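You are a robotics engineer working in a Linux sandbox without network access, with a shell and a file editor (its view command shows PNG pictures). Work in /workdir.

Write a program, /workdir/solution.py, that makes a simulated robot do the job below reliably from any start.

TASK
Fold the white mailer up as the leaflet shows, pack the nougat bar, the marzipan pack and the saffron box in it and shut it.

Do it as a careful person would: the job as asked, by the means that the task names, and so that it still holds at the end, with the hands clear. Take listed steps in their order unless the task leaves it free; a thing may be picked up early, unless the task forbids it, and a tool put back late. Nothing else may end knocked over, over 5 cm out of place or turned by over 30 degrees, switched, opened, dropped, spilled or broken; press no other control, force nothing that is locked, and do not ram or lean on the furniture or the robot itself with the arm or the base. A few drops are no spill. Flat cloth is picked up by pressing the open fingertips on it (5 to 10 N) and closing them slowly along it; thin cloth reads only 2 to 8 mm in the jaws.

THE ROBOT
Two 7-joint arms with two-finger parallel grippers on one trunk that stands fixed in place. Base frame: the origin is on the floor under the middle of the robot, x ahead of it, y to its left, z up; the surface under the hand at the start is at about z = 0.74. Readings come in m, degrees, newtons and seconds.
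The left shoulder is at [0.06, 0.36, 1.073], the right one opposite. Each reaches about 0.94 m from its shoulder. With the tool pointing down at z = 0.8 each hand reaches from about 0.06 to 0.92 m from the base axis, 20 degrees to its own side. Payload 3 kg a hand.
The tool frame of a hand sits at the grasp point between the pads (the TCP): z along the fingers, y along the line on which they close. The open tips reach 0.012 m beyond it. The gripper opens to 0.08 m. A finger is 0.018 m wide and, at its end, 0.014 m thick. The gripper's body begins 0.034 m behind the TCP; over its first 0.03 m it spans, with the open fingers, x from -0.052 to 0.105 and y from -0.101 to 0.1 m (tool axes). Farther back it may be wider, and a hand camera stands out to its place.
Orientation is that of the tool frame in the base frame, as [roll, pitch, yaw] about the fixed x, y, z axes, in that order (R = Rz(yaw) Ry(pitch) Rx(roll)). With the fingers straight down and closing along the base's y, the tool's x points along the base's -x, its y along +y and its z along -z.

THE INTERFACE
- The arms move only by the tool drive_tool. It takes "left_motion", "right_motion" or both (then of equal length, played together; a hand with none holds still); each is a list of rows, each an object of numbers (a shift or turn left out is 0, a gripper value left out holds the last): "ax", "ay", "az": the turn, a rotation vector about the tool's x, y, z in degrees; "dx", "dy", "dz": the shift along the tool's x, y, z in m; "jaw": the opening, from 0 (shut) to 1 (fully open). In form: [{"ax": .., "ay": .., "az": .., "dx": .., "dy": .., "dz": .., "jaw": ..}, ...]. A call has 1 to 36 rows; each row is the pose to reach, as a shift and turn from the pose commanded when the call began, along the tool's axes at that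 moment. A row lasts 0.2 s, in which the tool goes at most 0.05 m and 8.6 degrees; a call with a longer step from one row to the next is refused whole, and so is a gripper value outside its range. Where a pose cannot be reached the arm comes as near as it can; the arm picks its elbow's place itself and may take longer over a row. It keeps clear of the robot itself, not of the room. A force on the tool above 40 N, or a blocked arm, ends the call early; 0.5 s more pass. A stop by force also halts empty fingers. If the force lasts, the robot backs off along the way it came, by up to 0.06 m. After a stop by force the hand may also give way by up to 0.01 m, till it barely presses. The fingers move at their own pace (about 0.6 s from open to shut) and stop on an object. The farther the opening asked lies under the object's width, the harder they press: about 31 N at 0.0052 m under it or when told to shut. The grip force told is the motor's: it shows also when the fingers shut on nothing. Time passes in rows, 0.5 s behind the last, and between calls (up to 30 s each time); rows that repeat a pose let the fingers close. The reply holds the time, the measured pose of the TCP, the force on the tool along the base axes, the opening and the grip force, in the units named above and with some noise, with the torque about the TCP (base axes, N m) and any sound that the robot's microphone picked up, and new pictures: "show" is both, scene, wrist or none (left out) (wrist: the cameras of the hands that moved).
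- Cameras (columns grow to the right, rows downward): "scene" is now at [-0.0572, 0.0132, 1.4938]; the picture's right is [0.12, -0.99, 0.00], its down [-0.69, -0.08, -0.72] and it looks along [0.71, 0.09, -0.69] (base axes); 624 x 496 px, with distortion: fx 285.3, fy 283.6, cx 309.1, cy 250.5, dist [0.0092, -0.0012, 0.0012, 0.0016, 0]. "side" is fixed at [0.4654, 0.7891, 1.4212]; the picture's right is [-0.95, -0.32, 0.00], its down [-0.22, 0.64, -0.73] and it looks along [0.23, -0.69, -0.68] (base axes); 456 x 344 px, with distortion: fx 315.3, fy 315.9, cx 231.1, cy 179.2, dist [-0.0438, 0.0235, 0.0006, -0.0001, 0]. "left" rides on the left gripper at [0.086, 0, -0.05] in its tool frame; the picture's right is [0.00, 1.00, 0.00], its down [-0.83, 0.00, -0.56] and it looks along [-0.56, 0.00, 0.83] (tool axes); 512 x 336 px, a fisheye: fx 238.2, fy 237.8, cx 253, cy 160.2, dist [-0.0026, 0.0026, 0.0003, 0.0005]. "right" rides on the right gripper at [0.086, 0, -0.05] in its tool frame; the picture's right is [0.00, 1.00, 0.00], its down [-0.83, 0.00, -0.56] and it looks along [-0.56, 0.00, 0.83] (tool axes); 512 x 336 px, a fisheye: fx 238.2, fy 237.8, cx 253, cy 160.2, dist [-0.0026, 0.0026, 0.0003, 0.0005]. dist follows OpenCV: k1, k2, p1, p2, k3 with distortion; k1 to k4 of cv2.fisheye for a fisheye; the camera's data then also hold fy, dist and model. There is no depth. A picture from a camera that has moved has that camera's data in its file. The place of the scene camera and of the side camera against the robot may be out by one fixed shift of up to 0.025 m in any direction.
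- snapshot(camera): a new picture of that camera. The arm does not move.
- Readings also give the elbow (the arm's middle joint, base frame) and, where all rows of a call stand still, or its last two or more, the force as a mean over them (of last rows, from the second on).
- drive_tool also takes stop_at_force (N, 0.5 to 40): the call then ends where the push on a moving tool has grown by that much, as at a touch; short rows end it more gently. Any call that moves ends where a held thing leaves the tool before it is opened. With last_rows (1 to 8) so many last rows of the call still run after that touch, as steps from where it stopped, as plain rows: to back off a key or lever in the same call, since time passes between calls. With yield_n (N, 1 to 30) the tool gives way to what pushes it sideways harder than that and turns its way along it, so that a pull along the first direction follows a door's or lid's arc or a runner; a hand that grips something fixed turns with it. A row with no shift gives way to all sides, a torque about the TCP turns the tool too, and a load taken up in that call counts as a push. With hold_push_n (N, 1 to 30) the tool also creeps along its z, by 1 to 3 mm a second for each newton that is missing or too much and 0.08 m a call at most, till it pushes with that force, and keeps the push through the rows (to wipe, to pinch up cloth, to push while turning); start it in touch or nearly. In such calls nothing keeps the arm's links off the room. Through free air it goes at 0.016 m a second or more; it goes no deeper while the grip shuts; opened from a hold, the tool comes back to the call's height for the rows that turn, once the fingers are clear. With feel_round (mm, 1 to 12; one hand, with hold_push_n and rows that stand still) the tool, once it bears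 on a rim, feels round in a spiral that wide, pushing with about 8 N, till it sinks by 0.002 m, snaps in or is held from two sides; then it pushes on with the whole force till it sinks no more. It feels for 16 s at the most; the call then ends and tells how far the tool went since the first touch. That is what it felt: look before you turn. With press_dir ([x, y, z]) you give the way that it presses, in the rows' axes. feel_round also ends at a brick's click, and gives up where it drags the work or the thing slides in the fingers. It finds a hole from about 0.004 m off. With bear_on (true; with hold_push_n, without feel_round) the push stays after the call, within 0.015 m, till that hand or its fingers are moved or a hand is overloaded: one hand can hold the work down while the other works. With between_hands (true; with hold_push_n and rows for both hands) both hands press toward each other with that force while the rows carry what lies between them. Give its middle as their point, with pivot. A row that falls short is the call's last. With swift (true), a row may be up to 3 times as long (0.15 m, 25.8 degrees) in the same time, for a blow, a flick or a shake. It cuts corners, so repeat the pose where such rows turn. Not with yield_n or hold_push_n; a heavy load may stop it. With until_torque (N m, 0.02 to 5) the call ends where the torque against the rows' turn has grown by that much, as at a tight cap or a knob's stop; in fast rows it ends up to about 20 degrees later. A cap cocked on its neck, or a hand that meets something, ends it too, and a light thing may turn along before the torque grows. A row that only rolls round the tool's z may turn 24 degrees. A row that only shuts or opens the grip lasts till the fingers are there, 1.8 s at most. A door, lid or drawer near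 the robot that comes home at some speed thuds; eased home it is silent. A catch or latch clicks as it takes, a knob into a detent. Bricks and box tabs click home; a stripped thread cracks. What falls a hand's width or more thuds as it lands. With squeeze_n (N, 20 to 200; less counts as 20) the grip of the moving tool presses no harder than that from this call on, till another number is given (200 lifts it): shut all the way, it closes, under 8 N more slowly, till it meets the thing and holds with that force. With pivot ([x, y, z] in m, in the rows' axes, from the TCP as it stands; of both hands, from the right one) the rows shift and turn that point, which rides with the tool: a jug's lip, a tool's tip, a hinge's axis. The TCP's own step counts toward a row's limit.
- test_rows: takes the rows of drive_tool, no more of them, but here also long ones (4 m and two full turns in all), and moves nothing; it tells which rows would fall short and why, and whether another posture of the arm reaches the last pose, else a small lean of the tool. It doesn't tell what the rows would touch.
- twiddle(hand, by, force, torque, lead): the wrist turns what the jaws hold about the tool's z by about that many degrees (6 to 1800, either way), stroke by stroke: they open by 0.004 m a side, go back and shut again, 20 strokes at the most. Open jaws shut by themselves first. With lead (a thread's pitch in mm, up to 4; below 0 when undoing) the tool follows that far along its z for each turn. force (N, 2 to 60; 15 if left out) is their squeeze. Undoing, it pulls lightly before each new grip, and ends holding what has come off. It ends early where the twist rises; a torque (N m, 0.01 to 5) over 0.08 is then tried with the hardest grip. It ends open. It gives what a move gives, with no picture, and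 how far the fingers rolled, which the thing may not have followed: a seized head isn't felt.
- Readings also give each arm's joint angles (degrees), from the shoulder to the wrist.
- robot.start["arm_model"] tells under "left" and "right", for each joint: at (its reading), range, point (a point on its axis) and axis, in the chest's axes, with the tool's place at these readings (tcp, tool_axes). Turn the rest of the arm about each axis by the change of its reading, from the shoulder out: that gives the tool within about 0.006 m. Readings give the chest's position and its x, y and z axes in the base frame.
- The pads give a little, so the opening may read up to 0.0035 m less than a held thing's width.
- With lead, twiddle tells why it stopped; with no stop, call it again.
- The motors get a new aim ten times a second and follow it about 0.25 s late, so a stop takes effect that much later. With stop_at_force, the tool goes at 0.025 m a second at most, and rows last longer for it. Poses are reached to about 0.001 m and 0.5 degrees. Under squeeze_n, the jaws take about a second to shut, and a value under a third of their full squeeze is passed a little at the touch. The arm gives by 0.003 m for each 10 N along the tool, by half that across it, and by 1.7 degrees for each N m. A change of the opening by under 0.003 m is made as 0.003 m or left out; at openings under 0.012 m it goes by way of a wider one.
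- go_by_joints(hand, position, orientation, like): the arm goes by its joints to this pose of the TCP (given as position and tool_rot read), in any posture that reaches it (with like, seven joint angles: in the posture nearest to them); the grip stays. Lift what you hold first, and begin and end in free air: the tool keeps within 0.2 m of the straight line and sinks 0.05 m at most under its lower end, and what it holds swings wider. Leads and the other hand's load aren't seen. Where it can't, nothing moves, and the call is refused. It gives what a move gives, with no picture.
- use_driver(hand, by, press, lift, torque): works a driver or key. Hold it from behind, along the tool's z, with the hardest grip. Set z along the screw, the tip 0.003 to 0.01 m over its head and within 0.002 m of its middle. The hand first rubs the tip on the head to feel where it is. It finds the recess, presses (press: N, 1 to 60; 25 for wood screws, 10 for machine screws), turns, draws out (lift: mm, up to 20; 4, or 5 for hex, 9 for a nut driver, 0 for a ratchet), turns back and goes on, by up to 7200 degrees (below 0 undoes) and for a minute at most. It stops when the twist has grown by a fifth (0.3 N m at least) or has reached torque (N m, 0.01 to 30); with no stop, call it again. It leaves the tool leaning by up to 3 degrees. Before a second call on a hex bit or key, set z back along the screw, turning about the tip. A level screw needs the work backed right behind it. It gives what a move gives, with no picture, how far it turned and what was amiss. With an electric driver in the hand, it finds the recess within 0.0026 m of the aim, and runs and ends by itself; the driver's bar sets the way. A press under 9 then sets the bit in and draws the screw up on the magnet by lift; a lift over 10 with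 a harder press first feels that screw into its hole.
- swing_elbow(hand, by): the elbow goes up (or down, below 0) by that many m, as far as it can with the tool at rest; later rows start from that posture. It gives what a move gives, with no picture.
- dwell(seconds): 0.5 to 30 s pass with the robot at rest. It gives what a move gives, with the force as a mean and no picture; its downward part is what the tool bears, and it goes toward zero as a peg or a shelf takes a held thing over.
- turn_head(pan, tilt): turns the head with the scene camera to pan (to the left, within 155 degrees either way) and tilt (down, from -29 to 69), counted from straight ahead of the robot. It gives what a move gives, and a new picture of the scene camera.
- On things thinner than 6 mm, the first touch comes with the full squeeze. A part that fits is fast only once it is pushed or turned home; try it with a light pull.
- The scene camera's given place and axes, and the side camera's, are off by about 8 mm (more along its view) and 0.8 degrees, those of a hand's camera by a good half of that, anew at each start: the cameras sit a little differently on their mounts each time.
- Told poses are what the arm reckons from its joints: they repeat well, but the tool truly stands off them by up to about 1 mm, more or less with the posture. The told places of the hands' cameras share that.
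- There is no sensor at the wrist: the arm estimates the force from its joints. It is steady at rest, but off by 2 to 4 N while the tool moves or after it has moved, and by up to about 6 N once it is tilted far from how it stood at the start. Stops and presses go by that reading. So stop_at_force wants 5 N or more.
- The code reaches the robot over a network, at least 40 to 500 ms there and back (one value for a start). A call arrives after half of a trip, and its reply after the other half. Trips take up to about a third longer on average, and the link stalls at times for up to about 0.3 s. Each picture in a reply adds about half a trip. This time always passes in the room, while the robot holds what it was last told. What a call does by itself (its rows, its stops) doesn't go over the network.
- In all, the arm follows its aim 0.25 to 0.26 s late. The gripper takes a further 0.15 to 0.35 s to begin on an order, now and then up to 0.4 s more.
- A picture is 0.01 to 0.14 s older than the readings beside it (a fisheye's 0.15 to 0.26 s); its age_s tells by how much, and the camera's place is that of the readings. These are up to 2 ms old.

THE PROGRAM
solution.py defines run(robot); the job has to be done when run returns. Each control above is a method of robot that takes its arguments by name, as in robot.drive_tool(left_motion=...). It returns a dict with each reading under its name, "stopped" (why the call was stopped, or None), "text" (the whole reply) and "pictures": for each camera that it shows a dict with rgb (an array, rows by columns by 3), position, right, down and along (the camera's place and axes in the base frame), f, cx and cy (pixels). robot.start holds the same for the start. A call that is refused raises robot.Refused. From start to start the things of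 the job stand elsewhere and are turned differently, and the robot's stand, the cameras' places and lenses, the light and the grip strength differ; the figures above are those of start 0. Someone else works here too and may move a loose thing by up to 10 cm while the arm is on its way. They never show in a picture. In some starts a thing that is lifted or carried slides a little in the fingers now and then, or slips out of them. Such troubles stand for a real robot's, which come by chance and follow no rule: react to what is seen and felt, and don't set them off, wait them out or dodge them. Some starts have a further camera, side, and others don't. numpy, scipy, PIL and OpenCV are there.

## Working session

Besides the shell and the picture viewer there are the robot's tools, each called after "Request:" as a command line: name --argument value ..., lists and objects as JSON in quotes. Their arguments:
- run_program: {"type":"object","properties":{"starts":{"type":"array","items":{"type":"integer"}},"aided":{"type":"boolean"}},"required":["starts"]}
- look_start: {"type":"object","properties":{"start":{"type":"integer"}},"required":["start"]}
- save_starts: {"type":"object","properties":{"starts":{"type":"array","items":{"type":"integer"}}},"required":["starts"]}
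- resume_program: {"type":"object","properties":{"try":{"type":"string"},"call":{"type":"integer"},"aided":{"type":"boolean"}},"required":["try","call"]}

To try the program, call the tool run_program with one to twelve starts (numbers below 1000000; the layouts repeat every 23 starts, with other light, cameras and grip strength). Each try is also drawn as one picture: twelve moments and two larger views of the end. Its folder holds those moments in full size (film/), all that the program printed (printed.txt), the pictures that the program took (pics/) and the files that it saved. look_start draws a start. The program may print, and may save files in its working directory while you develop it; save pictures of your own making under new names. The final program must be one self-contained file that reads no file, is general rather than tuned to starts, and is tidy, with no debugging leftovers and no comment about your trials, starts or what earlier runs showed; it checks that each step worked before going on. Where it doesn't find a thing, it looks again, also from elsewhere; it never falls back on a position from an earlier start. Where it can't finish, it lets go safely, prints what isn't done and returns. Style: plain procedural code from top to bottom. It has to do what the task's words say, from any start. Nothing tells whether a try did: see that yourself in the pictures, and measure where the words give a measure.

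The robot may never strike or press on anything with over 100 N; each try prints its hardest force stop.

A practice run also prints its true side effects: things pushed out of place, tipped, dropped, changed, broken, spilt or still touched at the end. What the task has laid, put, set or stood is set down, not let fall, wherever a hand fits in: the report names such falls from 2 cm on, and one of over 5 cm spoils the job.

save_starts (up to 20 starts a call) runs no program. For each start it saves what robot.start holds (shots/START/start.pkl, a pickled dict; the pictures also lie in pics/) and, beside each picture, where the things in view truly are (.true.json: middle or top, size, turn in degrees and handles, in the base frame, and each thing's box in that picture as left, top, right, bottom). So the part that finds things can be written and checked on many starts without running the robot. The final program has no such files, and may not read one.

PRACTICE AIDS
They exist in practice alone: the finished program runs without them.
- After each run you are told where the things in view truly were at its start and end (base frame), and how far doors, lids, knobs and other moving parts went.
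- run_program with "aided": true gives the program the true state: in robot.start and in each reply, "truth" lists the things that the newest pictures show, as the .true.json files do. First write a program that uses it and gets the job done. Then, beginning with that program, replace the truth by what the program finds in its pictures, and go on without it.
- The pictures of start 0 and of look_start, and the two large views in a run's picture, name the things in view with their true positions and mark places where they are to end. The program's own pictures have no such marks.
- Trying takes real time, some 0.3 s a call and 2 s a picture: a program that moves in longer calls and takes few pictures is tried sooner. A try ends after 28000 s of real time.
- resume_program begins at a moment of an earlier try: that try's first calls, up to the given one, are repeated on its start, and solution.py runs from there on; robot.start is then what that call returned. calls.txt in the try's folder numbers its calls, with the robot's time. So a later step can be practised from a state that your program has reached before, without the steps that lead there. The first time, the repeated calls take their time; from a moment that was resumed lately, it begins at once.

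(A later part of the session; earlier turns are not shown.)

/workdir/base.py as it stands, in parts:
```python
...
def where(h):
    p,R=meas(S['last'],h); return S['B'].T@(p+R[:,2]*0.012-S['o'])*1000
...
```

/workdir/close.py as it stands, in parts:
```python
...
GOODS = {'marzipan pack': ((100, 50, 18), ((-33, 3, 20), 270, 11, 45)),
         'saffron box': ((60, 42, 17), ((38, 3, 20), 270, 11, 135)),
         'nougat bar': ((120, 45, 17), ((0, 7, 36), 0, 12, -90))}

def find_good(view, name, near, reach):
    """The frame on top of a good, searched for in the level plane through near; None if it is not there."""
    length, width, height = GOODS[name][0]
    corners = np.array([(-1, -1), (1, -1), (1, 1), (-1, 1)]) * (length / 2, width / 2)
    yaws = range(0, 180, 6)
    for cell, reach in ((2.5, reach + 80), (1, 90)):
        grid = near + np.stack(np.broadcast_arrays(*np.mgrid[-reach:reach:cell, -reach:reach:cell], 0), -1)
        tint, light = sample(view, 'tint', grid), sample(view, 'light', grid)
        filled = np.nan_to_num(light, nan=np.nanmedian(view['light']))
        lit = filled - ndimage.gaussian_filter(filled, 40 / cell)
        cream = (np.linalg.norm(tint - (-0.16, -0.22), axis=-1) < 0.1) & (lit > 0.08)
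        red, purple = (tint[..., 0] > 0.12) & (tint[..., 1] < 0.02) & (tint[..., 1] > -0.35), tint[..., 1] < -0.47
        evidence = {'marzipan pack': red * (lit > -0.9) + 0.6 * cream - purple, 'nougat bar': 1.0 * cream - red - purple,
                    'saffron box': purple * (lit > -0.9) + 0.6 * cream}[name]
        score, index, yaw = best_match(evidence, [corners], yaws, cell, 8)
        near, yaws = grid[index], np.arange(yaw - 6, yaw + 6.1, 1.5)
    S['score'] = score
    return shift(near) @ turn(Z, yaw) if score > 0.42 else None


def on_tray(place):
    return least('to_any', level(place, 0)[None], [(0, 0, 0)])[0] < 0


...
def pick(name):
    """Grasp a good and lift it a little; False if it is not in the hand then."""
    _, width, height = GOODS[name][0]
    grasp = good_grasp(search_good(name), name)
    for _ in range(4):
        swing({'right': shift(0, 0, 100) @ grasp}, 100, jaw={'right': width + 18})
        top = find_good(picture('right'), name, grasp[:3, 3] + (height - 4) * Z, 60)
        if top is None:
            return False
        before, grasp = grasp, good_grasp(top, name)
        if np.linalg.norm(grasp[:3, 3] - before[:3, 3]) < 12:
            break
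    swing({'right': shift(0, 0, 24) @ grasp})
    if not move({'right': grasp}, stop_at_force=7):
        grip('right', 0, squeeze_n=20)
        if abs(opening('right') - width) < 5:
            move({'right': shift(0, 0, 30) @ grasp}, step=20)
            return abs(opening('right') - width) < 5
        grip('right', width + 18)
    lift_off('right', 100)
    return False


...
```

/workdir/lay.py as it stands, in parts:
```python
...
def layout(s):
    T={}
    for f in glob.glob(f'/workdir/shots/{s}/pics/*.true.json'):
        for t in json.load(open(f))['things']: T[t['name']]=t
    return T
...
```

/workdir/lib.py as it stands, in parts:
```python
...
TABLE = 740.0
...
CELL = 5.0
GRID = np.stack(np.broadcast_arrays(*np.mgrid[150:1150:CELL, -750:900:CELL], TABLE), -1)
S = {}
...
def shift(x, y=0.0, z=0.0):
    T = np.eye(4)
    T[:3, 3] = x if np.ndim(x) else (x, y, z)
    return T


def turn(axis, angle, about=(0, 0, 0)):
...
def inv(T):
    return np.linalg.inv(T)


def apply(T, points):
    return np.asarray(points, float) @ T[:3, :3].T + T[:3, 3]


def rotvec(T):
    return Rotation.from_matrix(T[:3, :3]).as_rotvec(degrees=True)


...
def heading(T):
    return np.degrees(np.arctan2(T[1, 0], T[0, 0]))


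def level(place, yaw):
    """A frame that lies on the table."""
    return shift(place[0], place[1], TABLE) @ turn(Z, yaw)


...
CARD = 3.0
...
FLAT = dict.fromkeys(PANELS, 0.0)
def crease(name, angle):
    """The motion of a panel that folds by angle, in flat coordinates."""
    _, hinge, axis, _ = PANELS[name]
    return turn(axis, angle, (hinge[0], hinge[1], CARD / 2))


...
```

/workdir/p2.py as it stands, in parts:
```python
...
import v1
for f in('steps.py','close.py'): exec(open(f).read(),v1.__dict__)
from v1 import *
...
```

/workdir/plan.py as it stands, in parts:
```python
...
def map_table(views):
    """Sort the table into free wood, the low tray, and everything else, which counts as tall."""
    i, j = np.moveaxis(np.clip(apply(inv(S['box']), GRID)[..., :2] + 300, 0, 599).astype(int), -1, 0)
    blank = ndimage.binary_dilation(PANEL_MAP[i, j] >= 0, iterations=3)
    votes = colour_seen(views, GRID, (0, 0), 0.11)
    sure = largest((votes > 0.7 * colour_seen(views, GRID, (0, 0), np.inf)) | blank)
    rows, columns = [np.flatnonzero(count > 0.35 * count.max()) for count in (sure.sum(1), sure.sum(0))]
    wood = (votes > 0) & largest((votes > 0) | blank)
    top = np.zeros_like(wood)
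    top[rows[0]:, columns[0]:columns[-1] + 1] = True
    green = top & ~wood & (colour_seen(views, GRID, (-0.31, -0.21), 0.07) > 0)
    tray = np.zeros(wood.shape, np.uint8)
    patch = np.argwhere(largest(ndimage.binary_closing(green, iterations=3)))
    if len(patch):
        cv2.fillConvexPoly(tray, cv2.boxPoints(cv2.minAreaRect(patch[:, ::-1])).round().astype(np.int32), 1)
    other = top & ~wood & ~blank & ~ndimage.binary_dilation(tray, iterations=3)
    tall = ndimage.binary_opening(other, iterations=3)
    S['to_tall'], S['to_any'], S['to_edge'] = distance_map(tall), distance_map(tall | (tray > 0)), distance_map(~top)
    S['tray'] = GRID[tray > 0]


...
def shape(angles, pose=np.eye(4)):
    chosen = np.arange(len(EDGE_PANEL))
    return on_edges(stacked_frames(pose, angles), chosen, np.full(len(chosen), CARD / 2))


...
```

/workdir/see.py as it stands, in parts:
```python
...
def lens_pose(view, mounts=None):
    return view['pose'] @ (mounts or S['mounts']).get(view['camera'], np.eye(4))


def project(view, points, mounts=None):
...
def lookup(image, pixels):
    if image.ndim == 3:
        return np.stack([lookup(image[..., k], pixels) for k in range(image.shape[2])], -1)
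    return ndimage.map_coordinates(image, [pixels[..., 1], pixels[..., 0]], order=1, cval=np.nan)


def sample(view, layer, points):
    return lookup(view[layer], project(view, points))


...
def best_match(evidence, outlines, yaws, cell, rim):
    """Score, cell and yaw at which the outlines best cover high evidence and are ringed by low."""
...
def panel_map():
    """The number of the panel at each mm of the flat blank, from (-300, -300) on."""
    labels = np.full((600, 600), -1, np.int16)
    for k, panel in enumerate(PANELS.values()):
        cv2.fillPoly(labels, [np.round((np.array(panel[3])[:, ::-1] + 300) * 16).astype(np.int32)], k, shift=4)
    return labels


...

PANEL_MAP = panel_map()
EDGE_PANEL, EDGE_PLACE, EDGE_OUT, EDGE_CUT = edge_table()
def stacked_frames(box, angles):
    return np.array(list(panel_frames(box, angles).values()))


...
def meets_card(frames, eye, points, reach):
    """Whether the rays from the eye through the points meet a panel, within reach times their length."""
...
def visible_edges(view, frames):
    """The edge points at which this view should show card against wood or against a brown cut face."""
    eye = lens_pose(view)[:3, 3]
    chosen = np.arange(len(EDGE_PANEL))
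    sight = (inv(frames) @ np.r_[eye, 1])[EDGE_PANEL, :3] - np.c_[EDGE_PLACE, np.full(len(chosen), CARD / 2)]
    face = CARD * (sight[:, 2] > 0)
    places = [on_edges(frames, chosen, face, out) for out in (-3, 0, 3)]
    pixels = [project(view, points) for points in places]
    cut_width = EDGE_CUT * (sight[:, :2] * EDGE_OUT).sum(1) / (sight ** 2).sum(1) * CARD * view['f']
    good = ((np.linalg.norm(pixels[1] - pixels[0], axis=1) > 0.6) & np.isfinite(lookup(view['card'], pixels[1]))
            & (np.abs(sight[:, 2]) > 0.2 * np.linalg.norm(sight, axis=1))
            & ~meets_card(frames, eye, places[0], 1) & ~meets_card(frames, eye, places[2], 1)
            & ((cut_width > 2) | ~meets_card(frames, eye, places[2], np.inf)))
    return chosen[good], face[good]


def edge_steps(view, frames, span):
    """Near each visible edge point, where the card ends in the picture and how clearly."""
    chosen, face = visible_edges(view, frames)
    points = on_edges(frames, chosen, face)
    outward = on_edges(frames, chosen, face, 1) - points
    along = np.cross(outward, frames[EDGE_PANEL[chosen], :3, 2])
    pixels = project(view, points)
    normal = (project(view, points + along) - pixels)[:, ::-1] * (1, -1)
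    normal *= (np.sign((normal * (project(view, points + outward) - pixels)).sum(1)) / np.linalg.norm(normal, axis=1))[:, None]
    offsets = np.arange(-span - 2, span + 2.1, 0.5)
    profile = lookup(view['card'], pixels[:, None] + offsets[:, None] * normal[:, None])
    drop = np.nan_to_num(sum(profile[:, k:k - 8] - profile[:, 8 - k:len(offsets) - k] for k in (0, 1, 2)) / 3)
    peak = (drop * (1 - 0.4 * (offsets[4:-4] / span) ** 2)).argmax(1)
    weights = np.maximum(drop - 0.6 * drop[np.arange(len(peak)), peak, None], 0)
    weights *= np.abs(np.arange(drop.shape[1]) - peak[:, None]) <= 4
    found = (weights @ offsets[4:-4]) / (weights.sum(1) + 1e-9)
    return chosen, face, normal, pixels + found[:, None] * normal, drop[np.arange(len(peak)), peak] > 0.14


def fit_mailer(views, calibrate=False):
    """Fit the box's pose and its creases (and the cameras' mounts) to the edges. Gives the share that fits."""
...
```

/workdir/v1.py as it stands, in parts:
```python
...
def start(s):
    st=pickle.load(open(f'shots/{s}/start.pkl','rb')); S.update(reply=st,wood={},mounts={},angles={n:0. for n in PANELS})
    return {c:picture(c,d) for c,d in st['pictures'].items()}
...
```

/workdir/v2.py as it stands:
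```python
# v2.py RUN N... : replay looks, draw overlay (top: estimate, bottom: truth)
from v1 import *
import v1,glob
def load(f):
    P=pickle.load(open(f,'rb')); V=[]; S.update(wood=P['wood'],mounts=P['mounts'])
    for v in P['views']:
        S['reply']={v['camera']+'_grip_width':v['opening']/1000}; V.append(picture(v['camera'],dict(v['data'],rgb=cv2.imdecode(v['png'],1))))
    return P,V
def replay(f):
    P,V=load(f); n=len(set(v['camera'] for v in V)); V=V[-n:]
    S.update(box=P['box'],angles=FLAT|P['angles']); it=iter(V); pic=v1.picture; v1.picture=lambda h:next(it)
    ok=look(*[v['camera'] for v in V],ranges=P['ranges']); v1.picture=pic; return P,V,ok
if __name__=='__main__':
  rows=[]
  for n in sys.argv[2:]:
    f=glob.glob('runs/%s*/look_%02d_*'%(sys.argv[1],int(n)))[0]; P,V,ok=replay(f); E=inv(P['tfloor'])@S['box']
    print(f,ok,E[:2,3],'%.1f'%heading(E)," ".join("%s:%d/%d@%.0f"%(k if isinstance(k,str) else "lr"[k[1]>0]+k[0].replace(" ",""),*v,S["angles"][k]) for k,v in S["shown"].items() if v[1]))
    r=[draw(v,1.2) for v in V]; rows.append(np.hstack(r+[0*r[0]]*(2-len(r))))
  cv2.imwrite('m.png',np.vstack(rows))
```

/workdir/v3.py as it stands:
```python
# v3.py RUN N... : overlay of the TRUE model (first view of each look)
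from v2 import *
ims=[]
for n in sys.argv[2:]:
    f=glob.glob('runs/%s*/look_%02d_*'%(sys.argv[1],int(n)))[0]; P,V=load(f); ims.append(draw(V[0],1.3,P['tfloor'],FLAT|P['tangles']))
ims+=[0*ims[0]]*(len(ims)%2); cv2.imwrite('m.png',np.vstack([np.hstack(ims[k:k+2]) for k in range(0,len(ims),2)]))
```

```bash
cd /workdir && python3 - <<'E'
s=open('close.py').read()
a=s.index('def find_good'); b=s.index('def on_tray')
s=s[:a]+'''def good_colours(view, near, reach, cell):
    """A level grid through near, how much each cell differs from the tray and the wood, and where each good's colour is."""
    grid = near + np.stack(np.broadcast_arrays(*np.mgrid[-reach:reach:cell, -reach:reach:cell], 0), -1)
    tint = np.nan_to_num(sample(view, 'tint', grid))
    greens = sample(view, 'tint', S['tray'])
    green = np.median(np.vstack([greens[np.linalg.norm(greens - TRAY, axis=1) < 0.1], TRAY]), axis=0)
    mailer = meets_card(stacked_frames(S['box'], S['angles']), lens_pose(view)[:3, 3], grid.reshape(-1, 3), np.inf)
    tint[ndimage.binary_dilation(mailer.reshape(grid.shape[:2]), iterations=3)] = 0
    foreign = np.minimum(np.linalg.norm(tint - green, axis=-1) / 0.04, np.linalg.norm(tint, axis=-1) / 0.08)
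    return grid, np.clip(foreign - 1, 0, 1), {
        'marzipan pack': (tint[..., 0] > 0.15) & (tint[..., 1] > -0.35), 'saffron box': tint[..., 1] < -0.42,
        'nougat bar': (np.linalg.norm(tint - (-0.16, -0.2), axis=-1) < 0.11) & (foreign > 1.5)}


def find_good(view, name, near, reach):
    """The frame on top of a good, searched for in the level plane through near; None if it is not there."""
    length, width, height = GOODS[name][0]
    corners = np.array([(-1, -1, 0), (1, -1, 0), (1, 1, 0), (-1, 1, 0)]) * (length / 2, width / 2, 0)
    grid, foreign, colours = good_colours(view, near, reach + 80, 2.5)
    evidence = foreign + 2 * colours[name] - sum(colours.values())
    score, index, rough = best_match(evidence + colours['nougat bar'] * (name != 'nougat bar'), [corners[:, :2]], range(0, 180, 6), 2.5, 8)
    S['score'] = score
    if score < 0.95:
        return None
    near, eye = grid[index], lens_pose(view)[:3, 3]
    grid, foreign, _ = good_colours(view, near, 80, 1)
    fits = []
    for yaw in rough + np.arange(-12, 12.1, 1.5):
        top = apply(turn(Z, yaw), corners)
        underside = top + (eye - near - top) * height / (eye[2] - near[2] + height)
        outline = cv2.convexHull(np.vstack([top, underside])[:, :2].astype(np.float32))[:, 0]
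        fits.append(best_match(foreign, [outline], [0], 1, 5)[:2] + (yaw,))
    _, index, yaw = max(fits)
    return shift(grid[index]) @ turn(Z, yaw)


'''+s[b:]
open('close.py','w').write(s)
s=open('plan.py').read(); s=s.replace("GRID, (-0.31, -0.21), 0.07)","GRID, TRAY, 0.07)"); open('plan.py','w').write(s)
s=open('lib.py').read(); s=s.replace("S = {}\n","TRAY = (-0.3, -0.21)\nS = {}\n",1); open('lib.py','w').write(s)
E
cat > g4.py <<'E'
from v2 import *
import v1
for f in('plan.py','steps.py','close.py'): exec(open(f).read(),v1.__dict__)
find_good=v1.find_good; GOODS=v1.GOODS
def err(T,t): G=level(np.array(t['centre'])*1000,t['yaw']); return '%.2f '%S['score']+('None' if T is None else '%s %d'%((inv(G)@T)[:2,3],round((heading(T)-t['yaw']+90)%180-90)))
if sys.argv[1]=='s':
  for s in range(23):
    V=start(s); L=layout(s); m=L['white mailer']; S['box']=level(np.array(m['centre'])*1000,m['yaw']); c=np.mean([L[n]['centre'] for n in GOODS],0)*1000
    S['tray']=c*(1,1,0)+(0,0,740)+np.array([(x,y,0) for x in range(-90,91,10) for y in range(-90,91,10)])
    print(s,*[err(find_good(V['right'],n,np.r_[c[:2],763],220),L[n]) for n in GOODS],sep=' | ')
else:
  S.update(pickle.load(open(glob.glob('runs/%s*/mark_pack.pkl'%sys.argv[1])[0],'rb'))['S'])
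  for f in sorted(glob.glob('runs/%s*/look_*'%sys.argv[1])):
    if f[-8:-4] in('marz','saff','noug'):
        P,V=load(f); t=time.time(); print(f[-11:-4],*[err(find_good(V[-1],n,P['near'],P['reach']),P['things'][n]) for n in GOODS],'%.1f'%(time.time()-t),sep=' | ')
E
python3 g4.py 091 | head -9; python3 g4.py s
```

```text
17_marz | 1.21 [4.2 2.9] 1 | 1.04 [2.8 0.8] 0 | 1.51 [0.7 2.8] 1 | 0.4
18_marz | 1.29 [-0.   1.4] 0 | 1.16 [0.3 3.2] 1 | 1.26 [0. 0.] 1 | 0.2
20_saff | 0.63 None | 0.97 [3.2 1.1] 4 | 1.43 [0.3 2.5] 1 | 0.4
21_saff | 0.47 None | 1.13 [1.7 1.8] 2 | 0.66 None | 0.1
23_noug | 0.62 None | 0.63 None | 1.43 [ 0.8 -2.8] 2 | 0.3
24_noug | 0.44 None | 0.50 None | 0.79 None | 0.1
25_noug | 0.63 None | 0.63 None | 1.44 [-0.   2.1] 1 | 0.4
26_noug | 0.45 None | 0.55 None | 0.85 None | 0.1
27_noug | 0.64 None | 0.64 None | 1.47 [-0.   2.1] 1 | 0.3
0 | 1.03 [  4.3 -13.5] 2 | 1.22 [  0.9 -10.2] -4 | 0.97 [  96.1 -412.9] 27
1 | 1.21 [-0.2 -3.3] 0 | 1.30 [-1.6 -1.2] 4 | 1.66 [-1.  -0.3] 0
2 | 1.26 [ 2.2 -7.7] 0 | 1.29 [ 1.9 -5.2] -2 | 1.73 [  1.  -10.1] 1
3 | 1.18 [-7.5 -5.3] 2 | 1.20 [-7.2 -1.4] 4 | 1.67 [-262.8 -227.9] -42
4 | 1.06 [ 3.  -3.3] 0 | 1.15 [36.3 69.3] 15 | 1.69 [7.1 0.4] -2
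5 | 0.84 None | 1.06 [-0.1  8.6] 0 | 1.22 [ 338.2 -135.5] 32
6 | 1.15 [ 5.4 -5.1] 0 | 1.13 [ 4.6 -8.1] -2 | 1.15 [248.7  80.3] 52
7 | 1.21 [ 4.3 -1.9] 0 | 1.25 [0.7 2.1] 2 | 1.71 [0.4 0.6] -1
8 | 1.20 [-2.8 -5. ] -1 | 1.03 [-0.8 -7. ] -4 | 1.64 [0.8 0.5] -1
9 | 1.22 [7.9 4.9] 0 | 1.20 [7.5 1.8] -6 | 1.09 [8.8 6.7] 0
10 | 0.88 None | 1.01 [11.1 -0. ] -8 | 1.21 [ 7.2 15.6] -4
11 | 0.80 None | 0.97 [17.7 77. ] -66 | 1.25 [419.5 -51.7] -48
12 | 1.10 [-2.   6.6] 1 | 1.15 [0.8 5.6] -4 | 1.55 [-1.1 -3.9] 0
13 | 0.97 [22.8 -0.8] -2 | 1.00 [18.7 -3.1] -2 | 1.47 [ 15.7 -15.7] 1
14 | 0.97 [10.5  2.9] 0 | 1.08 [ 8.3 -2.1] -86 | 1.47 [5.6 7.6] 0
15 | 1.10 [ 4.3 -2.3] 1 | 0.65 None | 1.21 [-0.6  0. ] 1
16 | 0.90 None | 1.02 [16.3 72.2] 25 | 1.26 [ 4.  -6.3] 1
17 | 1.12 [-3.8  0.1] -2 | 1.22 [-2.3  2.5] 6 | 1.62 [-1.8  4.7] 0
18 | 1.23 [ 0.8 -5.3] 0 | 0.75 None | 1.48 [3.5 5.4] 2
19 | 0.70 None | 0.75 None | 1.46 [-260.5 -309.6] 81
20 | 0.97 [ 9.4 -0.7] 2 | 1.07 [-18.   74.6] -15 | 1.31 [ 4.6 13.4] 0
21 | 0.55 None | 1.27 [-4.2 -1.2] -1 | 1.05 [-184.4 -383.1] -49
22 | 1.06 [-1.5 -5.7] -1 | 1.16 [-3.3 -2.5] -2 | 1.13 [ -4.6 -76. ] 6
```

```bash
cd /workdir && cat > g5.py <<'E'
from v2 import *
import v1
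for f in('plan.py','steps.py','close.py'): exec(open(f).read(),v1.__dict__)
S.update(pickle.load(open(glob.glob('runs/%s*/mark_pack.pkl'%sys.argv[1])[0],'rb'))['S']); rows=[]
for n in sys.argv[2:]:
    f=glob.glob('runs/%s*/look_%02d_*'%(sys.argv[1],int(n)))[0]; P,V=load(f); v=V[-1]
    g,fo,c=v1.good_colours(v,P['near'],140,1); t=np.nan_to_num(sample(v,'tint',g)); gr=lambda a:np.dstack([np.clip(a*255,0,255).astype(np.uint8)]*3)
    rows.append(np.hstack([np.nan_to_num(lookup(v['rgb'].astype(float),project(v,g)))[...,::-1].astype(np.uint8),gr(t[...,0]*1.5+.6),gr(t[...,1]*1.5+.8),gr(fo),(np.dstack([c['saffron box'],c['nougat bar'],c['marzipan pack']])*255).astype(np.uint8)]))
cv2.imwrite('m.png',np.vstack(rows))
E
python3 g5.py 091 17 21 24
```

```text
(no output)
```

View /workdir/m.png

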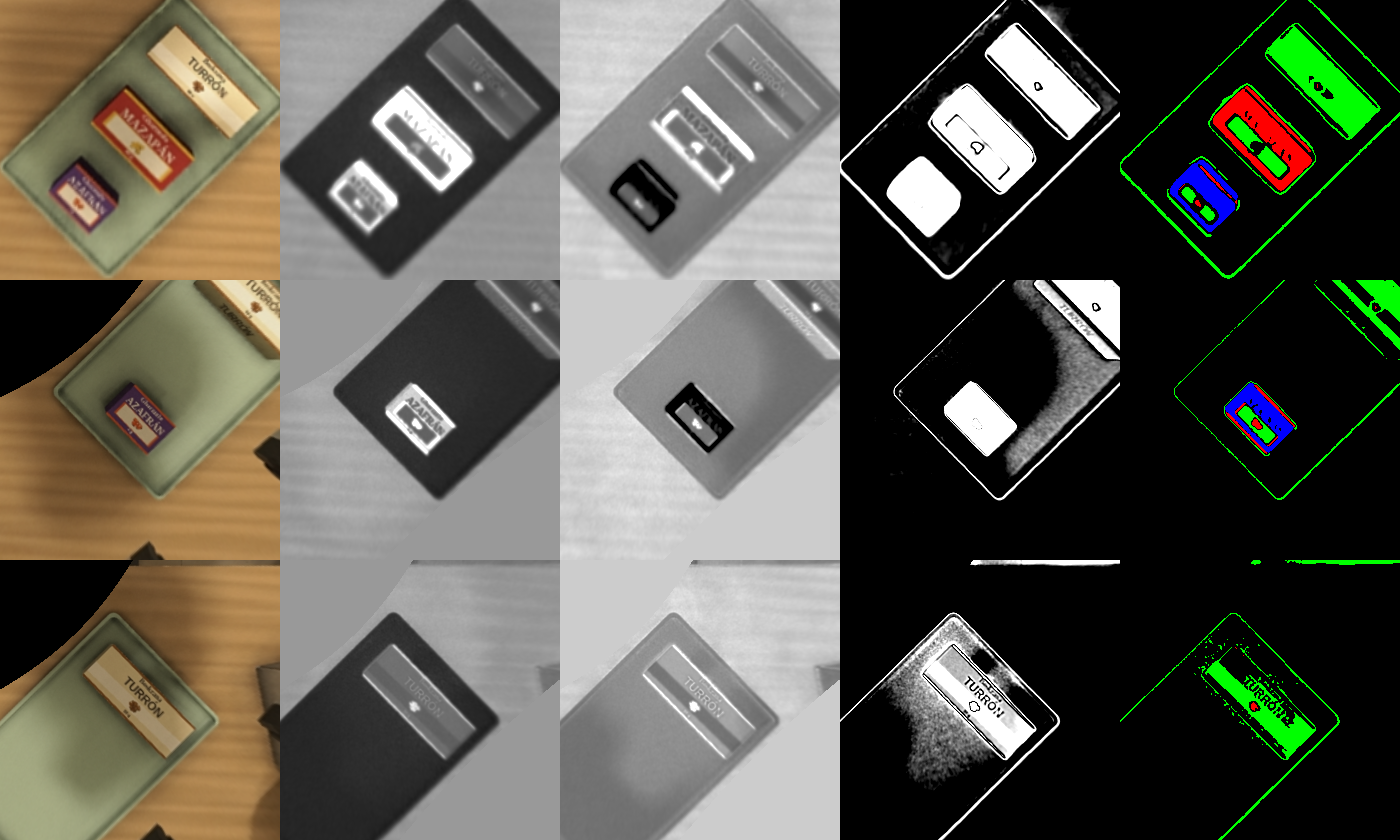

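```bash
cd /workdir && cat > g6.py <<'E'
from v2 import *
np.set_printoptions(precision=2)
def rep(tag,t,l):
    ok=np.isfinite(l); t,l=t[ok],l[ok]; o=[]
    for c in((-.29,-.19),(0.02,0.03)):
        m=np.linalg.norm(t-c,axis=1)<0.12
        if m.sum()<200: continue
        a,b=np.percentile(l[m],[6,85]); lo=np.median(t[m&(l<a)],0); hi=np.median(t[m&(l>b)],0); o.append('%s d%s dl%.2f'%(hi,lo-hi,b-a))
    print(tag,*o,sep=' | ')
for n in(17,21,24):
    P,V=load(glob.glob('runs/091*/look_%02d_*'%n)[0]); g=P['near']+np.stack(np.broadcast_arrays(*np.mgrid[-140:140:2.,-140:140:2.],0),-1); rep(n,sample(V[-1],'tint',g).reshape(-1,2),sample(V[-1],'light',g).ravel())
for s in range(0,23,2):
    V=start(s); c=np.array(layout(s)['marzipan pack']['centre'])*1000; g=c+np.stack(np.broadcast_arrays(*np.mgrid[-140:140:2.,-140:140:2.],-10),-1); rep(s,sample(V['right'],'tint',g).reshape(-1,2),sample(V['right'],'light',g).ravel())
E
python3 g6.py
```

```text
17 | [-0.3  -0.23] d[0.04 0.05] dl0.60 | [-0.01 -0.02] d[0.03 0.03] dl0.49
21 | [-0.29 -0.24] d[0.03 0.08] dl0.75 | [-0.01 -0.  ] d[0.03 0.03] dl0.49
24 | [-0.3  -0.24] d[0.03 0.09] dl0.84 | [-0.01 -0.02] d[0.02 0.03] dl0.62
0 | [-0.28 -0.24] d[0.01 0.05] dl0.45 | [-0.02 -0.05] d[0.05 0.07] dl0.50
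2 | [-0.3  -0.22] d[0.02 0.05] dl0.45 | [-0.02 -0.02] d[0.04 0.04] dl0.52
4 | [-0.29 -0.2 ] d[0.05 0.03] dl0.52 | [-0.01 -0.  ] d[0.   0.02] dl0.50
6 | [-0.29 -0.24] d[0.03 0.09] dl0.75 | [-0.01 -0.01] d[0.03 0.04] dl0.62
8 | [-0.31 -0.21] d[0.06 0.06] dl0.36 | [-0.02 -0.01] d[-0.01  0.03] dl0.44
10 | [-0.22 -0.21] d[0.   0.06] dl0.34 | [-0.01 -0.01] d[-0.02  0.02] dl0.35
12 | [-0.31 -0.23] d[0.02 0.04] dl0.42 | [-0.02 -0.02] d[0.03 0.01] dl0.40
14 | [-0.32 -0.23] d[0.04 0.04] dl0.46 | [-0.02 -0.03] d[-0.    0.05] dl0.42
16 | [-0.3  -0.23] d[0.03 0.05] dl0.45 | [-0.01 -0.02] d[0.02 0.02] dl0.48
18 | [-0.29 -0.23] d[0.02 0.06] dl0.60 | [-0.02 -0.04] d[0.03 0.06] dl0.62
20 | [-0.28 -0.23] d[0.03 0.07] dl0.38 | [-0. -0.] d[0.02 0.01] dl0.55
22 | [-0.3  -0.24] d[0.04 0.05] dl0.43 | [-0.02 -0.  ] d[0.03 0.02] dl0.47
```

```bash
cd /workdir && python3 - <<'E'
s=open('close.py').read()
a=s.index('def good_colours'); b=s.index('def on_tray')
s=s[:a]+'''def good_colours(view, near, reach, cell):
    """A level grid through near, how clearly each cell shows neither tray nor wood, and which good its colours suggest."""
    def gap(colour):
        warm, yellow = np.moveaxis(tint - colour, -1, 0)
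        return np.hypot(warm - 0.35 * yellow, 0.4 * yellow)

    def around(mask):
        return ndimage.maximum_filter(ndimage.uniform_filter(mask * 1.0, int(12 / cell)) > 0.6, int(44 / cell))

    grid = near + np.stack(np.broadcast_arrays(*np.mgrid[-reach:reach:cell, -reach:reach:cell], 0), -1)
    eye, tint = lens_pose(view)[:3, 3], np.nan_to_num(sample(view, 'tint', grid))
    mailer = meets_card(stacked_frames(S['box'], S['angles']), eye, grid.reshape(-1, 3), np.inf).reshape(grid.shape[:2])
    ground = (eye + (grid - eye) * (eye[2] - TABLE) / (eye[2] - near[2]) - GRID[0, 0])[..., 1::-1] / CELL
    tint[ndimage.maximum_filter(mailer, int(16 / cell)) | ~(lookup(S['to_edge'], ground) > 0)] = 0
    green = np.median(np.vstack([tint[gap(TRAY) < 0.045], TRAY]), axis=0)
    red, purple = around((tint[..., 0] > 0.15) & (tint[..., 1] > -0.35)), around(tint[..., 1] < -0.42)
    cream = (gap((-0.15, -0.19)) < 0.09) & ~red & ~purple & (lookup(S['to_tall'], ground) > 0)
    return (grid, np.clip(np.minimum(gap(green), gap((0, 0))) / 0.03 - 1, 0, 1),
            {'marzipan pack': red, 'saffron box': purple, 'nougat bar': cream})


def find_good(view, name, near, reach):
    """The frame on top of a good, searched for in the level plane through near; None if it is not there."""
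    length, width, height = GOODS[name][0]
    corners = np.array([(-1, -1, 0), (1, -1, 0), (1, 1, 0), (-1, 1, 0)]) * (length / 2, width / 2, 0)
    grid, foreign, colours = good_colours(view, near, reach + 80, 2.5)
    score, index, rough = best_match(foreign * colours[name], [corners[:, :2]], range(0, 180, 6), 2.5, 8)
    S['score'] = score
    if score < 0.45:
        return None
    near, eye = grid[index], lens_pose(view)[:3, 3]
    grid, foreign, _ = good_colours(view, near, length / 2 + 20, 1)
    fits = []
    for yaw in rough + np.arange(-12, 12.1, 1.5):
        top = apply(turn(Z, yaw), corners)
        underside = top + (eye - near - top) * height / (eye[2] - near[2] + height)
        outline = cv2.convexHull(np.vstack([top, underside])[:, :2].astype(np.float32))[:, 0]
        fits.append(best_match(foreign, [outline], [0], 1, 5)[:2] + (yaw,))
    _, index, yaw = max(fits)
    return shift(grid[index]) @ turn(Z, yaw)


'''+s[b:]
open('close.py','w').write(s)
s=open('g4.py').read()
s=s.replace("    S['tray']=c*","    S['to_tall']=np.ones(GRID.shape[:2]); S['to_edge']=170-np.linalg.norm(GRID-c,axis=-1)\n    S['tray']=c*"); open('g4.py','w').write(s)
E
python3 g4.py 091 | head -8; python3 g4.py s
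```

```text
17_marz | 0.59 [3.5 1.5] 0 | 0.64 [-8.2  6.6] -89 | 0.77 [1.7 2.5] 1 | 0.4
18_marz | 0.81 [0.7 1.4] 0 | 0.68 [1.4 2.9] 0 | 0.71 [0. 0.] 0 | 0.2
20_saff | 0.00 None | 0.64 [-6.8  5.2] 88 | 0.77 [1.4 2.9] 1 | 0.4
21_saff | 0.00 None | 0.78 [1.7 1.8] 2 | 0.48 [ 1.4 -0.7] 2 | 0.2
23_noug | 0.00 None | 0.00 None | 0.78 [2.1 3.6] 0 | 0.4
24_noug | 0.00 None | 0.00 None | 0.77 [1.  1.8] 0 | 0.1
25_noug | 0.00 None | 0.00 None | 0.78 [1.7 2.5] 1 | 0.4
26_noug | 0.00 None | 0.00 None | 0.75 [1.4 2.1] 0 | 0.1
0 | 0.54 [-2.9 -9.3] -3 | 0.72 [  0.7 -12. ] -4 | 0.32 None
1 | 0.65 [ 0.3 -3.4] 0 | 0.74 [-2.  -0.2] 4 | 0.74 [-1.  -0.3] 0
2 | 0.65 [ 3.1 -8.8] -2 | 0.77 [ 1.9 -4.7] -2 | 0.68 [  0.5 -10.1] 0
3 | 0.73 [-7.9 -0. ] 0 | 0.60 [-7.5 -1.8] 4 | 0.78 [-8.6 -2.2] 0
4 | 0.50 [ 2.7 -4.4] -2 | 0.71 [ 5.4 -4.8] -2 | 0.76 [6.9 1.3] -2
5 | 0.49 [5.3 6.6] 2 | 0.59 [-10.7  11.4] 89 | 0.61 [ 3.2 10. ] 2
6 | 0.68 [ 5.3 -7.8] -2 | 0.58 [13.2 -5.9] -90 | 0.71 [ 4.9 -8.7] 2
7 | 0.61 [ 0.3 -2. ] -2 | 0.76 [0.9 1.1] 2 | 0.77 [0.4 0.6] -1
8 | 0.61 [-2.8 -5. ] -2 | 0.67 [ 2.7 -5. ] -8 | 0.88 [1.9 1. ] -1
9 | 0.72 [7.5 2.9] 0 | 0.64 [8.1 2. ] -4 | 0.70 [8.8 5.6] 0
10 | 0.48 [ 4.1 -3.3] -2 | 0.61 [-2.2 -2.1] 90 | 0.59 [8.1 2. ] -4
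11 | 0.52 [-3.2  1.6] -2 | 0.57 [6.5 4.3] -88 | 0.59 [-7.6 -0.3] -2
12 | 0.57 [4.3 6.4] 0 | 0.65 [-11.    9.8] 90 | 0.76 [0.2 2.6] 1
13 | 0.51 [ 27.1 -15.8] 19 | 0.52 [17.8 -2.6] -5 | 0.77 [14.3 -6.9] 1
14 | 0.60 [3.9 2.7] 0 | 0.75 [ 8.4 -2.6] -86 | 0.73 [0.9 2.7] -2
15 | 0.65 [-2.4 -2.8] 1 | 0.25 None | 0.79 [ 0.  -4.9] 1
16 | 0.54 [-0.1 -2.4] 2 | 0.65 [-5.8 -4.6] -88 | 0.72 [ 4.4 -3.2] 1
17 | 0.52 [-5.3 -0.2] -2 | 0.74 [-2.3  2.5] 6 | 0.72 [-1.8  4.7] 0
18 | 0.70 [-0.4 -6. ] -2 | 0.48 [5.4 9.6] 18 | 0.71 [ 2.9 -2.2] 0
19 | 0.46 [-35.7   6.7] 74 | 0.21 None | 0.47 [-61.3  -7.5] 3
20 | 0.54 [-1.2 -0.4] -2 | 0.59 [ 2.6 -3. ] 2 | 0.65 [3.6 5.2] 2
21 | 0.00 None | 0.78 [-3.9 -2.3] -2 | 0.08 None
22 | 0.51 [-0.5 -5.5] -1 | 0.67 [-3.3 -2.5] -2 | 0.68 [-1.4 -6.2] 4
```

```bash
cd /workdir && python3 - <<'E'
s=open('close.py').read()
s=s.replace("score < 0.45","score < 0.4").replace("for yaw in rough + np.arange(-12, 12.1, 1.5):","for yaw in rough + np.r_[-9:9.1:1.5, 81:99.1:1.5]:")
s=s.replace("if np.linalg.norm(grasp[:3, 3] - before[:3, 3]) < 12:","if np.linalg.norm((grasp - before) @ (50, 0, 0, 1)) < 15:")
open('close.py','w').write(s)
E
python3 g4.py 091 | head -4; python3 g4.py s | cut -d'|' -f1,3 | tr '\n' ' '; python3 v3.py 091 10 11 12 13 14 15 16 22
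```

```text
17_marz | 0.59 [3.5 1.5] 0 | 0.64 [1.7 1.1] -2 | 0.77 [1.7 2.5] 1 | 0.5
18_marz | 0.81 [0.7 1.4] 0 | 0.68 [1.4 2.9] 0 | 0.71 [0. 0.] 0 | 0.2
20_saff | 0.00 None | 0.64 [3.2 1.1] -2 | 0.77 [1.4 2.9] 1 | 0.4
21_saff | 0.00 None | 0.78 [1.7 1.8] 2 | 0.48 [ 1.4 -0.7] 2 | 0.2
0 | 0.72 [ 12.3 -10.6] -90  1 | 0.74 [-2.  -0.2] 4  2 | 0.77 [ 1.9 -4.7] -2  3 | 0.60 [-7.5 -0.4] -5  4 | 0.71 [18.  -5.5] -90  5 | 0.59 [-0.2  9.7] 1  6 | 0.58 [ 4.4 -8.5] -2  7 | 0.76 [0.9 1.1] 2  8 | 0.67 [16.7 -5.3] 89  9 | 0.64 [8.1 2. ] -4  10 | 0.61 [-2.2 -2.1] 90  11 | 0.57 [6.5 4.3] -87  12 | 0.65 [0.9 4.5] -4  13 | 0.52 [17.8 -2.6] -5  14 | 0.75 [ 8.4 -2.6] -86  15 | 0.25 None  16 | 0.65 [-5.8 -4.6] -88  17 | 0.74 [-2.3  2.5] 6  18 | 0.48 [5.4 9.6] 18  19 | 0.21 None  20 | 0.59 [-7.8 -2.2] 88  21 | 0.78 [-3.9 -2.3] -2  22 | 0.67 [-3.3 -2.5] -2  
```

View /workdir/m.png

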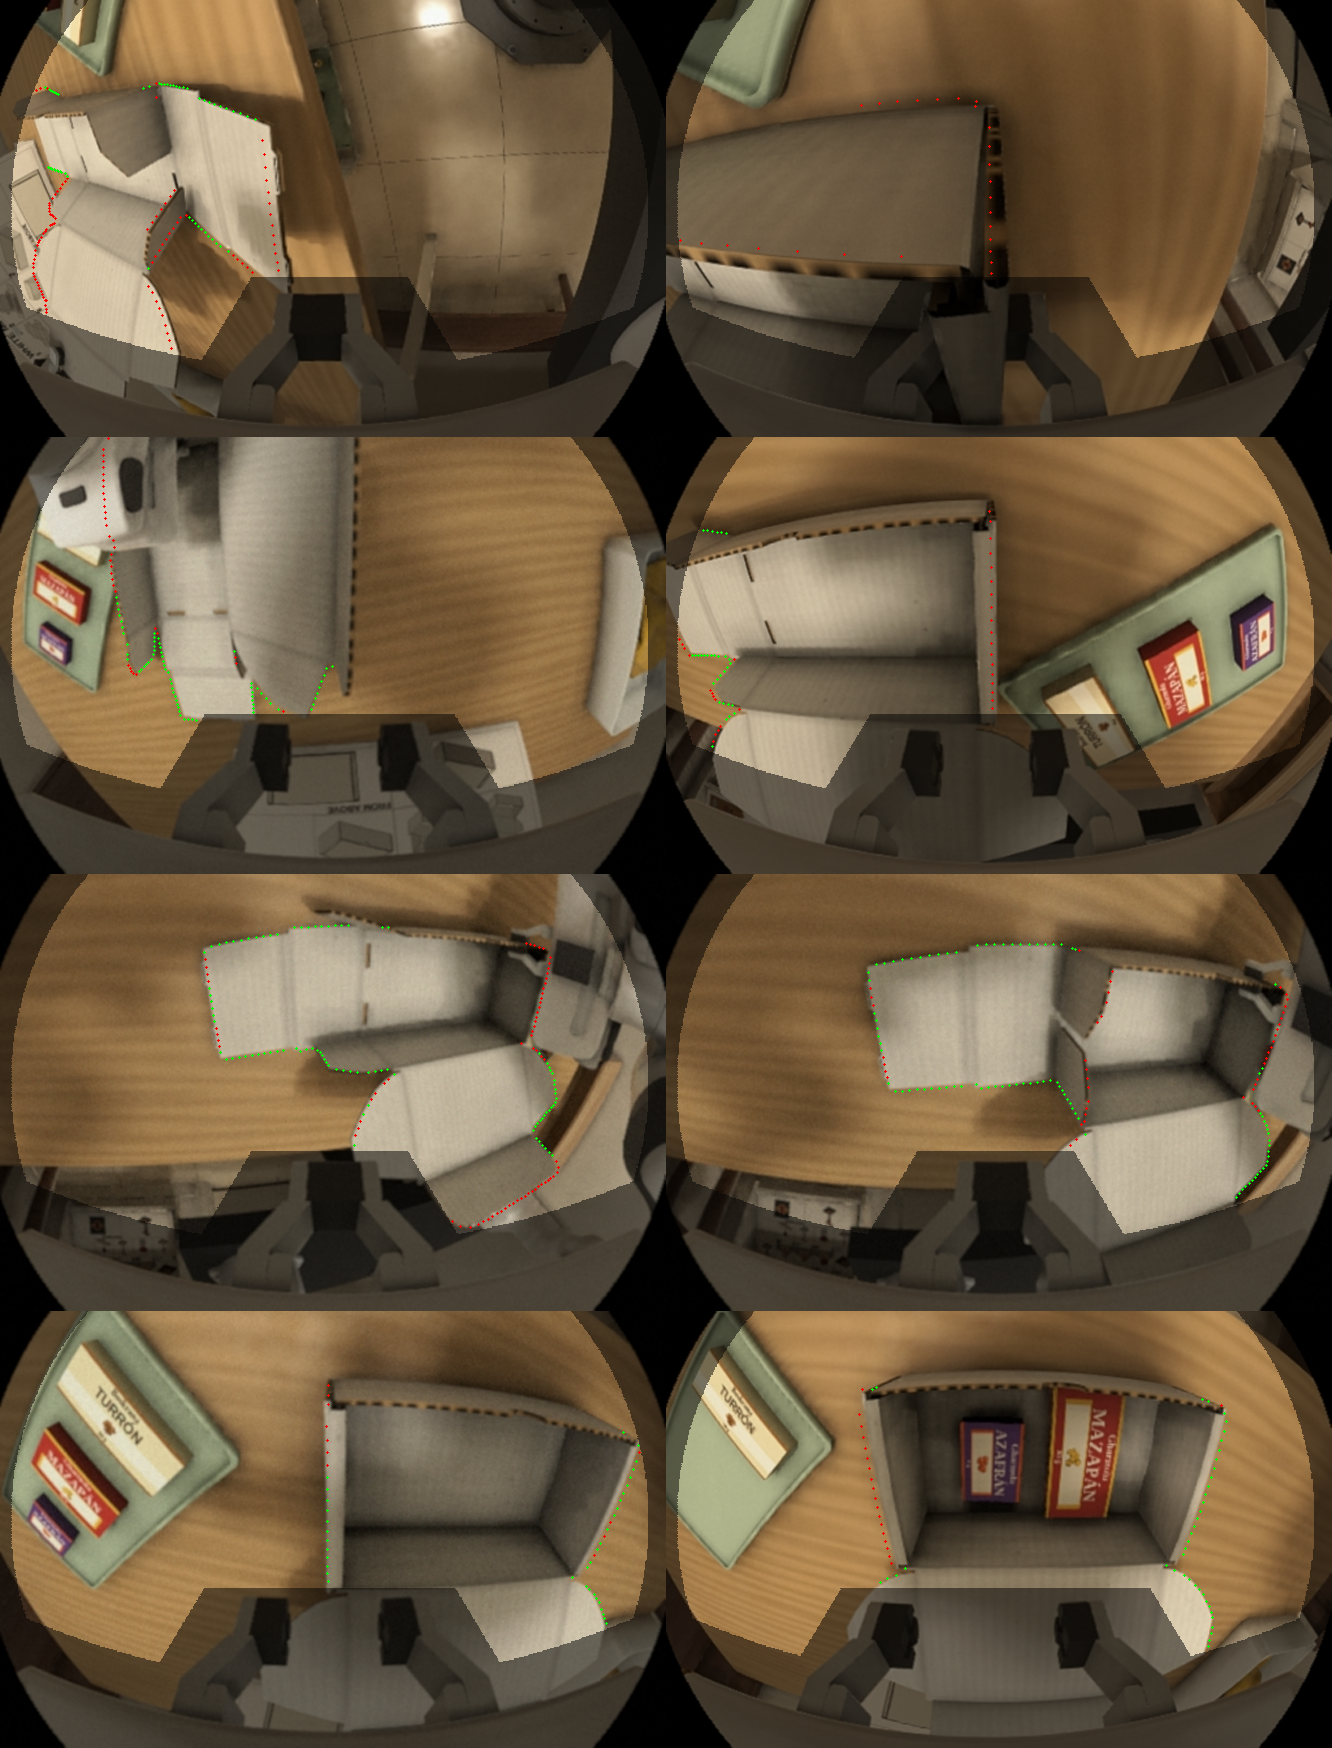

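```bash
cd /workdir && python3 - <<'E'
s=open('see.py').read()
s=s.replace("face = CARD * (sight[:, 2] > 0)","face = CARD * np.where(EDGE_CUT, sight[:, 2] > 0, 0.5)")
s=s.replace("> 0.2 * np.linalg.norm(sight, axis=1))","> GRAZE * np.linalg.norm(sight, axis=1))")
s=s.replace("~meets_card(frames, eye, places[0], 1) & ~meets_card(frames, eye, places[2], 1)","~meets_card(frames, eye, places[0], 0.995) & ~meets_card(frames, eye, places[2], 0.995)")
s=s.replace("""/ (weights.sum(1) + 1e-9)
""","""/ (weights.sum(1) + 1e-9) - BIAS
    found -= ~EDGE_CUT[chosen] * ROUND * view['f'] / np.linalg.norm(points - lens_pose(view)[:3, 3], axis=1)
""")
s=s.replace("PANEL_MAP = panel_map()","GRAZE, BIAS, ROUND = 0.1, 0.4, 1.5\nPANEL_MAP = panel_map()")
open('see.py','w').write(s)
E
cat > v5.py <<'E'
# v5.py RUN... [NAME=val]: recalibrate from the survey, replay every look
from v2 import *
import v2
exec(open('lib.py').read().replace('S = {}',''))
for a in sys.argv[1:]:
    if '=' in a: exec(a,v1.__dict__)
mounts=None; tot=[]; ld=v2.load
def load2(f):
    P,V=ld(f)
    if mounts: S['mounts']=mounts
    return P,V
v2.load=load2
for r in [a for a in sys.argv[1:] if '=' not in a]:
    for f in sorted(glob.glob('runs/%s*/look_*'%r)):
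        if f[-8:-4] in('marz','saff','noug'): continue
        if 'survey' in f:
            P,V=ld(f); S.update(mounts={},box=P['box'],angles=dict(FLAT)); fit_mailer(V[:6],calibrate=True); mounts=S['mounts']; ok=1; print(*[np.r_[M[:3,3],rotvec(M)] for M in mounts.values()])
        else: P,V,ok=replay(f)
        T=P['tfloor']; fl=lambda T:level(T[:3,3],heading(T)); rock=-rotvec(inv(fl(T))@T)[0]; E=inv(fl(T@crease('floor',-max(rock,0))))@S['box']; e=np.linalg.norm(E[:2,3]); tot.append(e)
        print('%s%s %s%.0f'%(f.split('look_')[1][:2],'' if ok else 'FAIL',E[:2,3],heading(E)),end='; ')
print('\nrms %.2f'%np.sqrt(np.mean(np.square(tot))))
E
for o in "BIAS=0.4" "BIAS=0" "GRAZE=0.2" "ROUND=0"; do echo $o; python3 v5.py 090 091 $o; done
```

```text
BIAS=0.4
[-0.5  7.5 -0.6 -0.1 -0.2 -0.1] [ 4.6  3.6  0.2 -0.2  0.3  0.5]
01 [-0.1 -0. ]0; 02 [-0.9 -0.3]-0; 03 [-0.1  0.4]-0; 04 [-0.   0.4]0; 05 [-0.4  0.6]-0; 06 [-0.6  0.2]-0; 07 [-1.  -0.2]-0; 07 [-0.7 -0.4]0; 08 [1.2 1.9]1; 09 [ 3.7 -0.8]0; 10 [0.3 3.2]0; 11 [-1.   2.9]-1; 12 [-2.7  1.8]-0; 13 [0.3 0.6]-0; 14 [ 1.5 -0.1]0; 15 [0.7 0.4]-0; 16 [-1.6  0.4]0; 19 [-1.3  1.1]0; 22 [0.1 0.8]0; 
rms 1.82
BIAS=0
[-1.7  7.4  1.1  0.  -0.1 -0. ] [ 5.2  4.2  1.8 -0.1  0.3  0.4]
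01 [ 0.8 -0.2]0; 02 [-1.5 -1.2]-0; 03 [-0.9 -0.2]-0; 04 [-1.  -0.9]0; 05 [-1.3 -0.7]0; 06 [-0.7 -0.3]-0; 07 [-1.4 -0.5]-0; 07 [-1.2 -0.6]-0; 08 [1.1 0.8]0; 09 [ 4.2 -1.6]0; 10 [-1.8  3.5]0; 11 [-1.7  3.3]-1; 12 [-3.2  2.4]-0; 13 [-0.7  1.4]-0; 14 [ 2.1 -0.1]-0; 15 [1.6 0.8]-0; 16 [-0.1  0.4]0; 19 [-2.3  1.5]0; 22 [0.1 1.5]0; 
rms 2.31
GRAZE=0.2
[-0.5  7.5 -0.6 -0.1 -0.2 -0.1] [ 4.6  3.6  0.2 -0.2  0.3  0.5]
01 [-0.1 -0. ]0; 02 [-0.9 -0.3]-0; 03 [-0.1  0.4]-0; 04 [0.2 0.1]0; 05 [-0.4  0.7]0; 06 [-0.6  0.2]-0; 07 [-1.  -0.2]-0; 07 [-0.7 -0.4]0; 08 [1.2 1.9]1; 09 [ 3.6 -0.8]0; 10 [-0.4  2. ]0; 11 [-0.4  2.6]-1; 12 [-2.8  1.9]-0; 13 [-1.5 -1.9]0; 14 [ 1.5 -0.1]0; 15 [0.5 0.2]-0; 16 [0.5 0.3]-0; 19 [-1.3  1.6]0; 22 [-0.7 -0.2]-0; 
rms 1.76
ROUND=0
[-0.5  7.5 -0.6 -0.1 -0.2 -0.1] [ 4.6  3.6  0.2 -0.2  0.3  0.5]
01 [-0.1 -0. ]0; 02 [-0.9 -0.3]-0; 03 [-0.1  0.3]-0; 04 [-0.  -0.6]-0; 05 [-0.6 -0.4]-0; 06 [-0.7  0.2]-0; 07 [-0.9 -0.2]-0; 07 [-0.7 -0.4]0; 08 [-0.7  0.9]0; 09 [ 3.7 -0.8]0; 10 [-2.2  2.1]0; 11 [-1.7  0.7]0; 12 [-2.6  1.8]-0; 13 [-1.8 -0.9]0; 14 [ 1.5 -0.3]0; 15 [1.7 0.1]0; 16 [ 0.1 -1.1]0; 19 [-1.4 -0.5]0; 22 [-0.3 -0.9]0; 
rms 1.70
```

```bash
cd /workdir && sed -i 's/GRAZE, BIAS, ROUND = 0.1, 0.4, 1.5/GRAZE, BIAS, ROUND = 0.15, 0.4, 0.8/' see.py && python3 v5.py 090 091 && python3 - <<'E'
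import pickle,glob,numpy as np
exec(open('lib.py').read())
for n in(9,10,11,12):
    P=pickle.load(open(glob.glob('runs/091*/look_%02d_*'%n)[0],'rb')); T=P['tfloor']; print(n,np.round(T[:3,3],1),np.round(rotvec(inv(level(T[:3,3],heading(T)))@T),1),{k:round(v) for k,v in P['tangles'].items() if abs(v)>1.5})
E
python3 v2.py 091 9 12
```

```text
[-0.5  7.5 -0.6 -0.1 -0.2 -0.1] [ 4.6  3.6  0.2 -0.2  0.3  0.5]
01 [-0.1 -0. ]0; 02 [-0.9 -0.3]-0; 03 [-0.   0.3]-0; 04 [-0. -0.]0; 05 [-0.4  0.3]-0; 06 [-0.6  0.2]-0; 07 [-0.9 -0.2]-0; 07 [-0.7 -0.4]0; 08 [0.5 1.5]0; 09 [ 3.7 -0.8]0; 10 [-1.2  2.2]0; 11 [-0.2  1.5]-0; 12 [-3.3  2.2]-0; 13 [-2.3 -0.5]-0; 14 [ 1.5 -0.2]0; 15 [1.  0.4]-0; 16 [-0.5  0.2]0; 19 [-1.8  0.8]0; 22 [0.1 1. ]0; 
rms 1.75
9 [587.3 125.3 741.5] [ 0.   0.8 -0. ] {'front': 90, 'back': 49, 'lid': -36, ('front ear', -1): 82, ('back ear', -1): 61, ('front ear', 1): -17}
10 [587.9 125.  741.4] [ 0.9  0.4 -0. ] {'front': 90, 'back': 70, 'lid': -27, ('front ear', -1): 82, ('back ear', -1): 61, ('outer', -1): 22, ('front ear', 1): -17}
11 [585.5 118.7 740.4] [ 0.1  0.2 -0. ] {'front': 88, 'back': 91, 'lid': -15, 'flap': 4, ('front ear', -1): 90, ('back ear', -1): 90, ('outer', -1): 90, ('top', -1): 81, ('inner', -1): 99, ('front ear', 1): -17}
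12 [584.6 118.5 740.2] [-0.1 -0.  -0. ] {'front': 88, 'back': 90, 'lid': -55, 'flap': 53, ('front ear', -1): 90, ('back ear', -1): 90, ('outer', -1): 90, ('top', -1): 81, ('inner', -1): 99, ('front ear', 1): -17}
runs/091_start3/look_09_take_flap.pkl True [ 3.1 -1.4] 0.2 front:17/30@93 lid:1/1@-36 flap:27/28@2 louter:6/6@22 rfrontear:13/35@-17 router:16/20@-2 rinner:36/36@2 rwing:22/22@-2
runs/091_start3/look_12_fold_flap.pkl True [-3.8  1.6] 0.0 front:10/30@90 lid:1/1@-53 rfrontear:20/20@-17 rbackear:2/2@-1 router:9/9@1 rinner:22/22@0 rwing:16/16@-1
```

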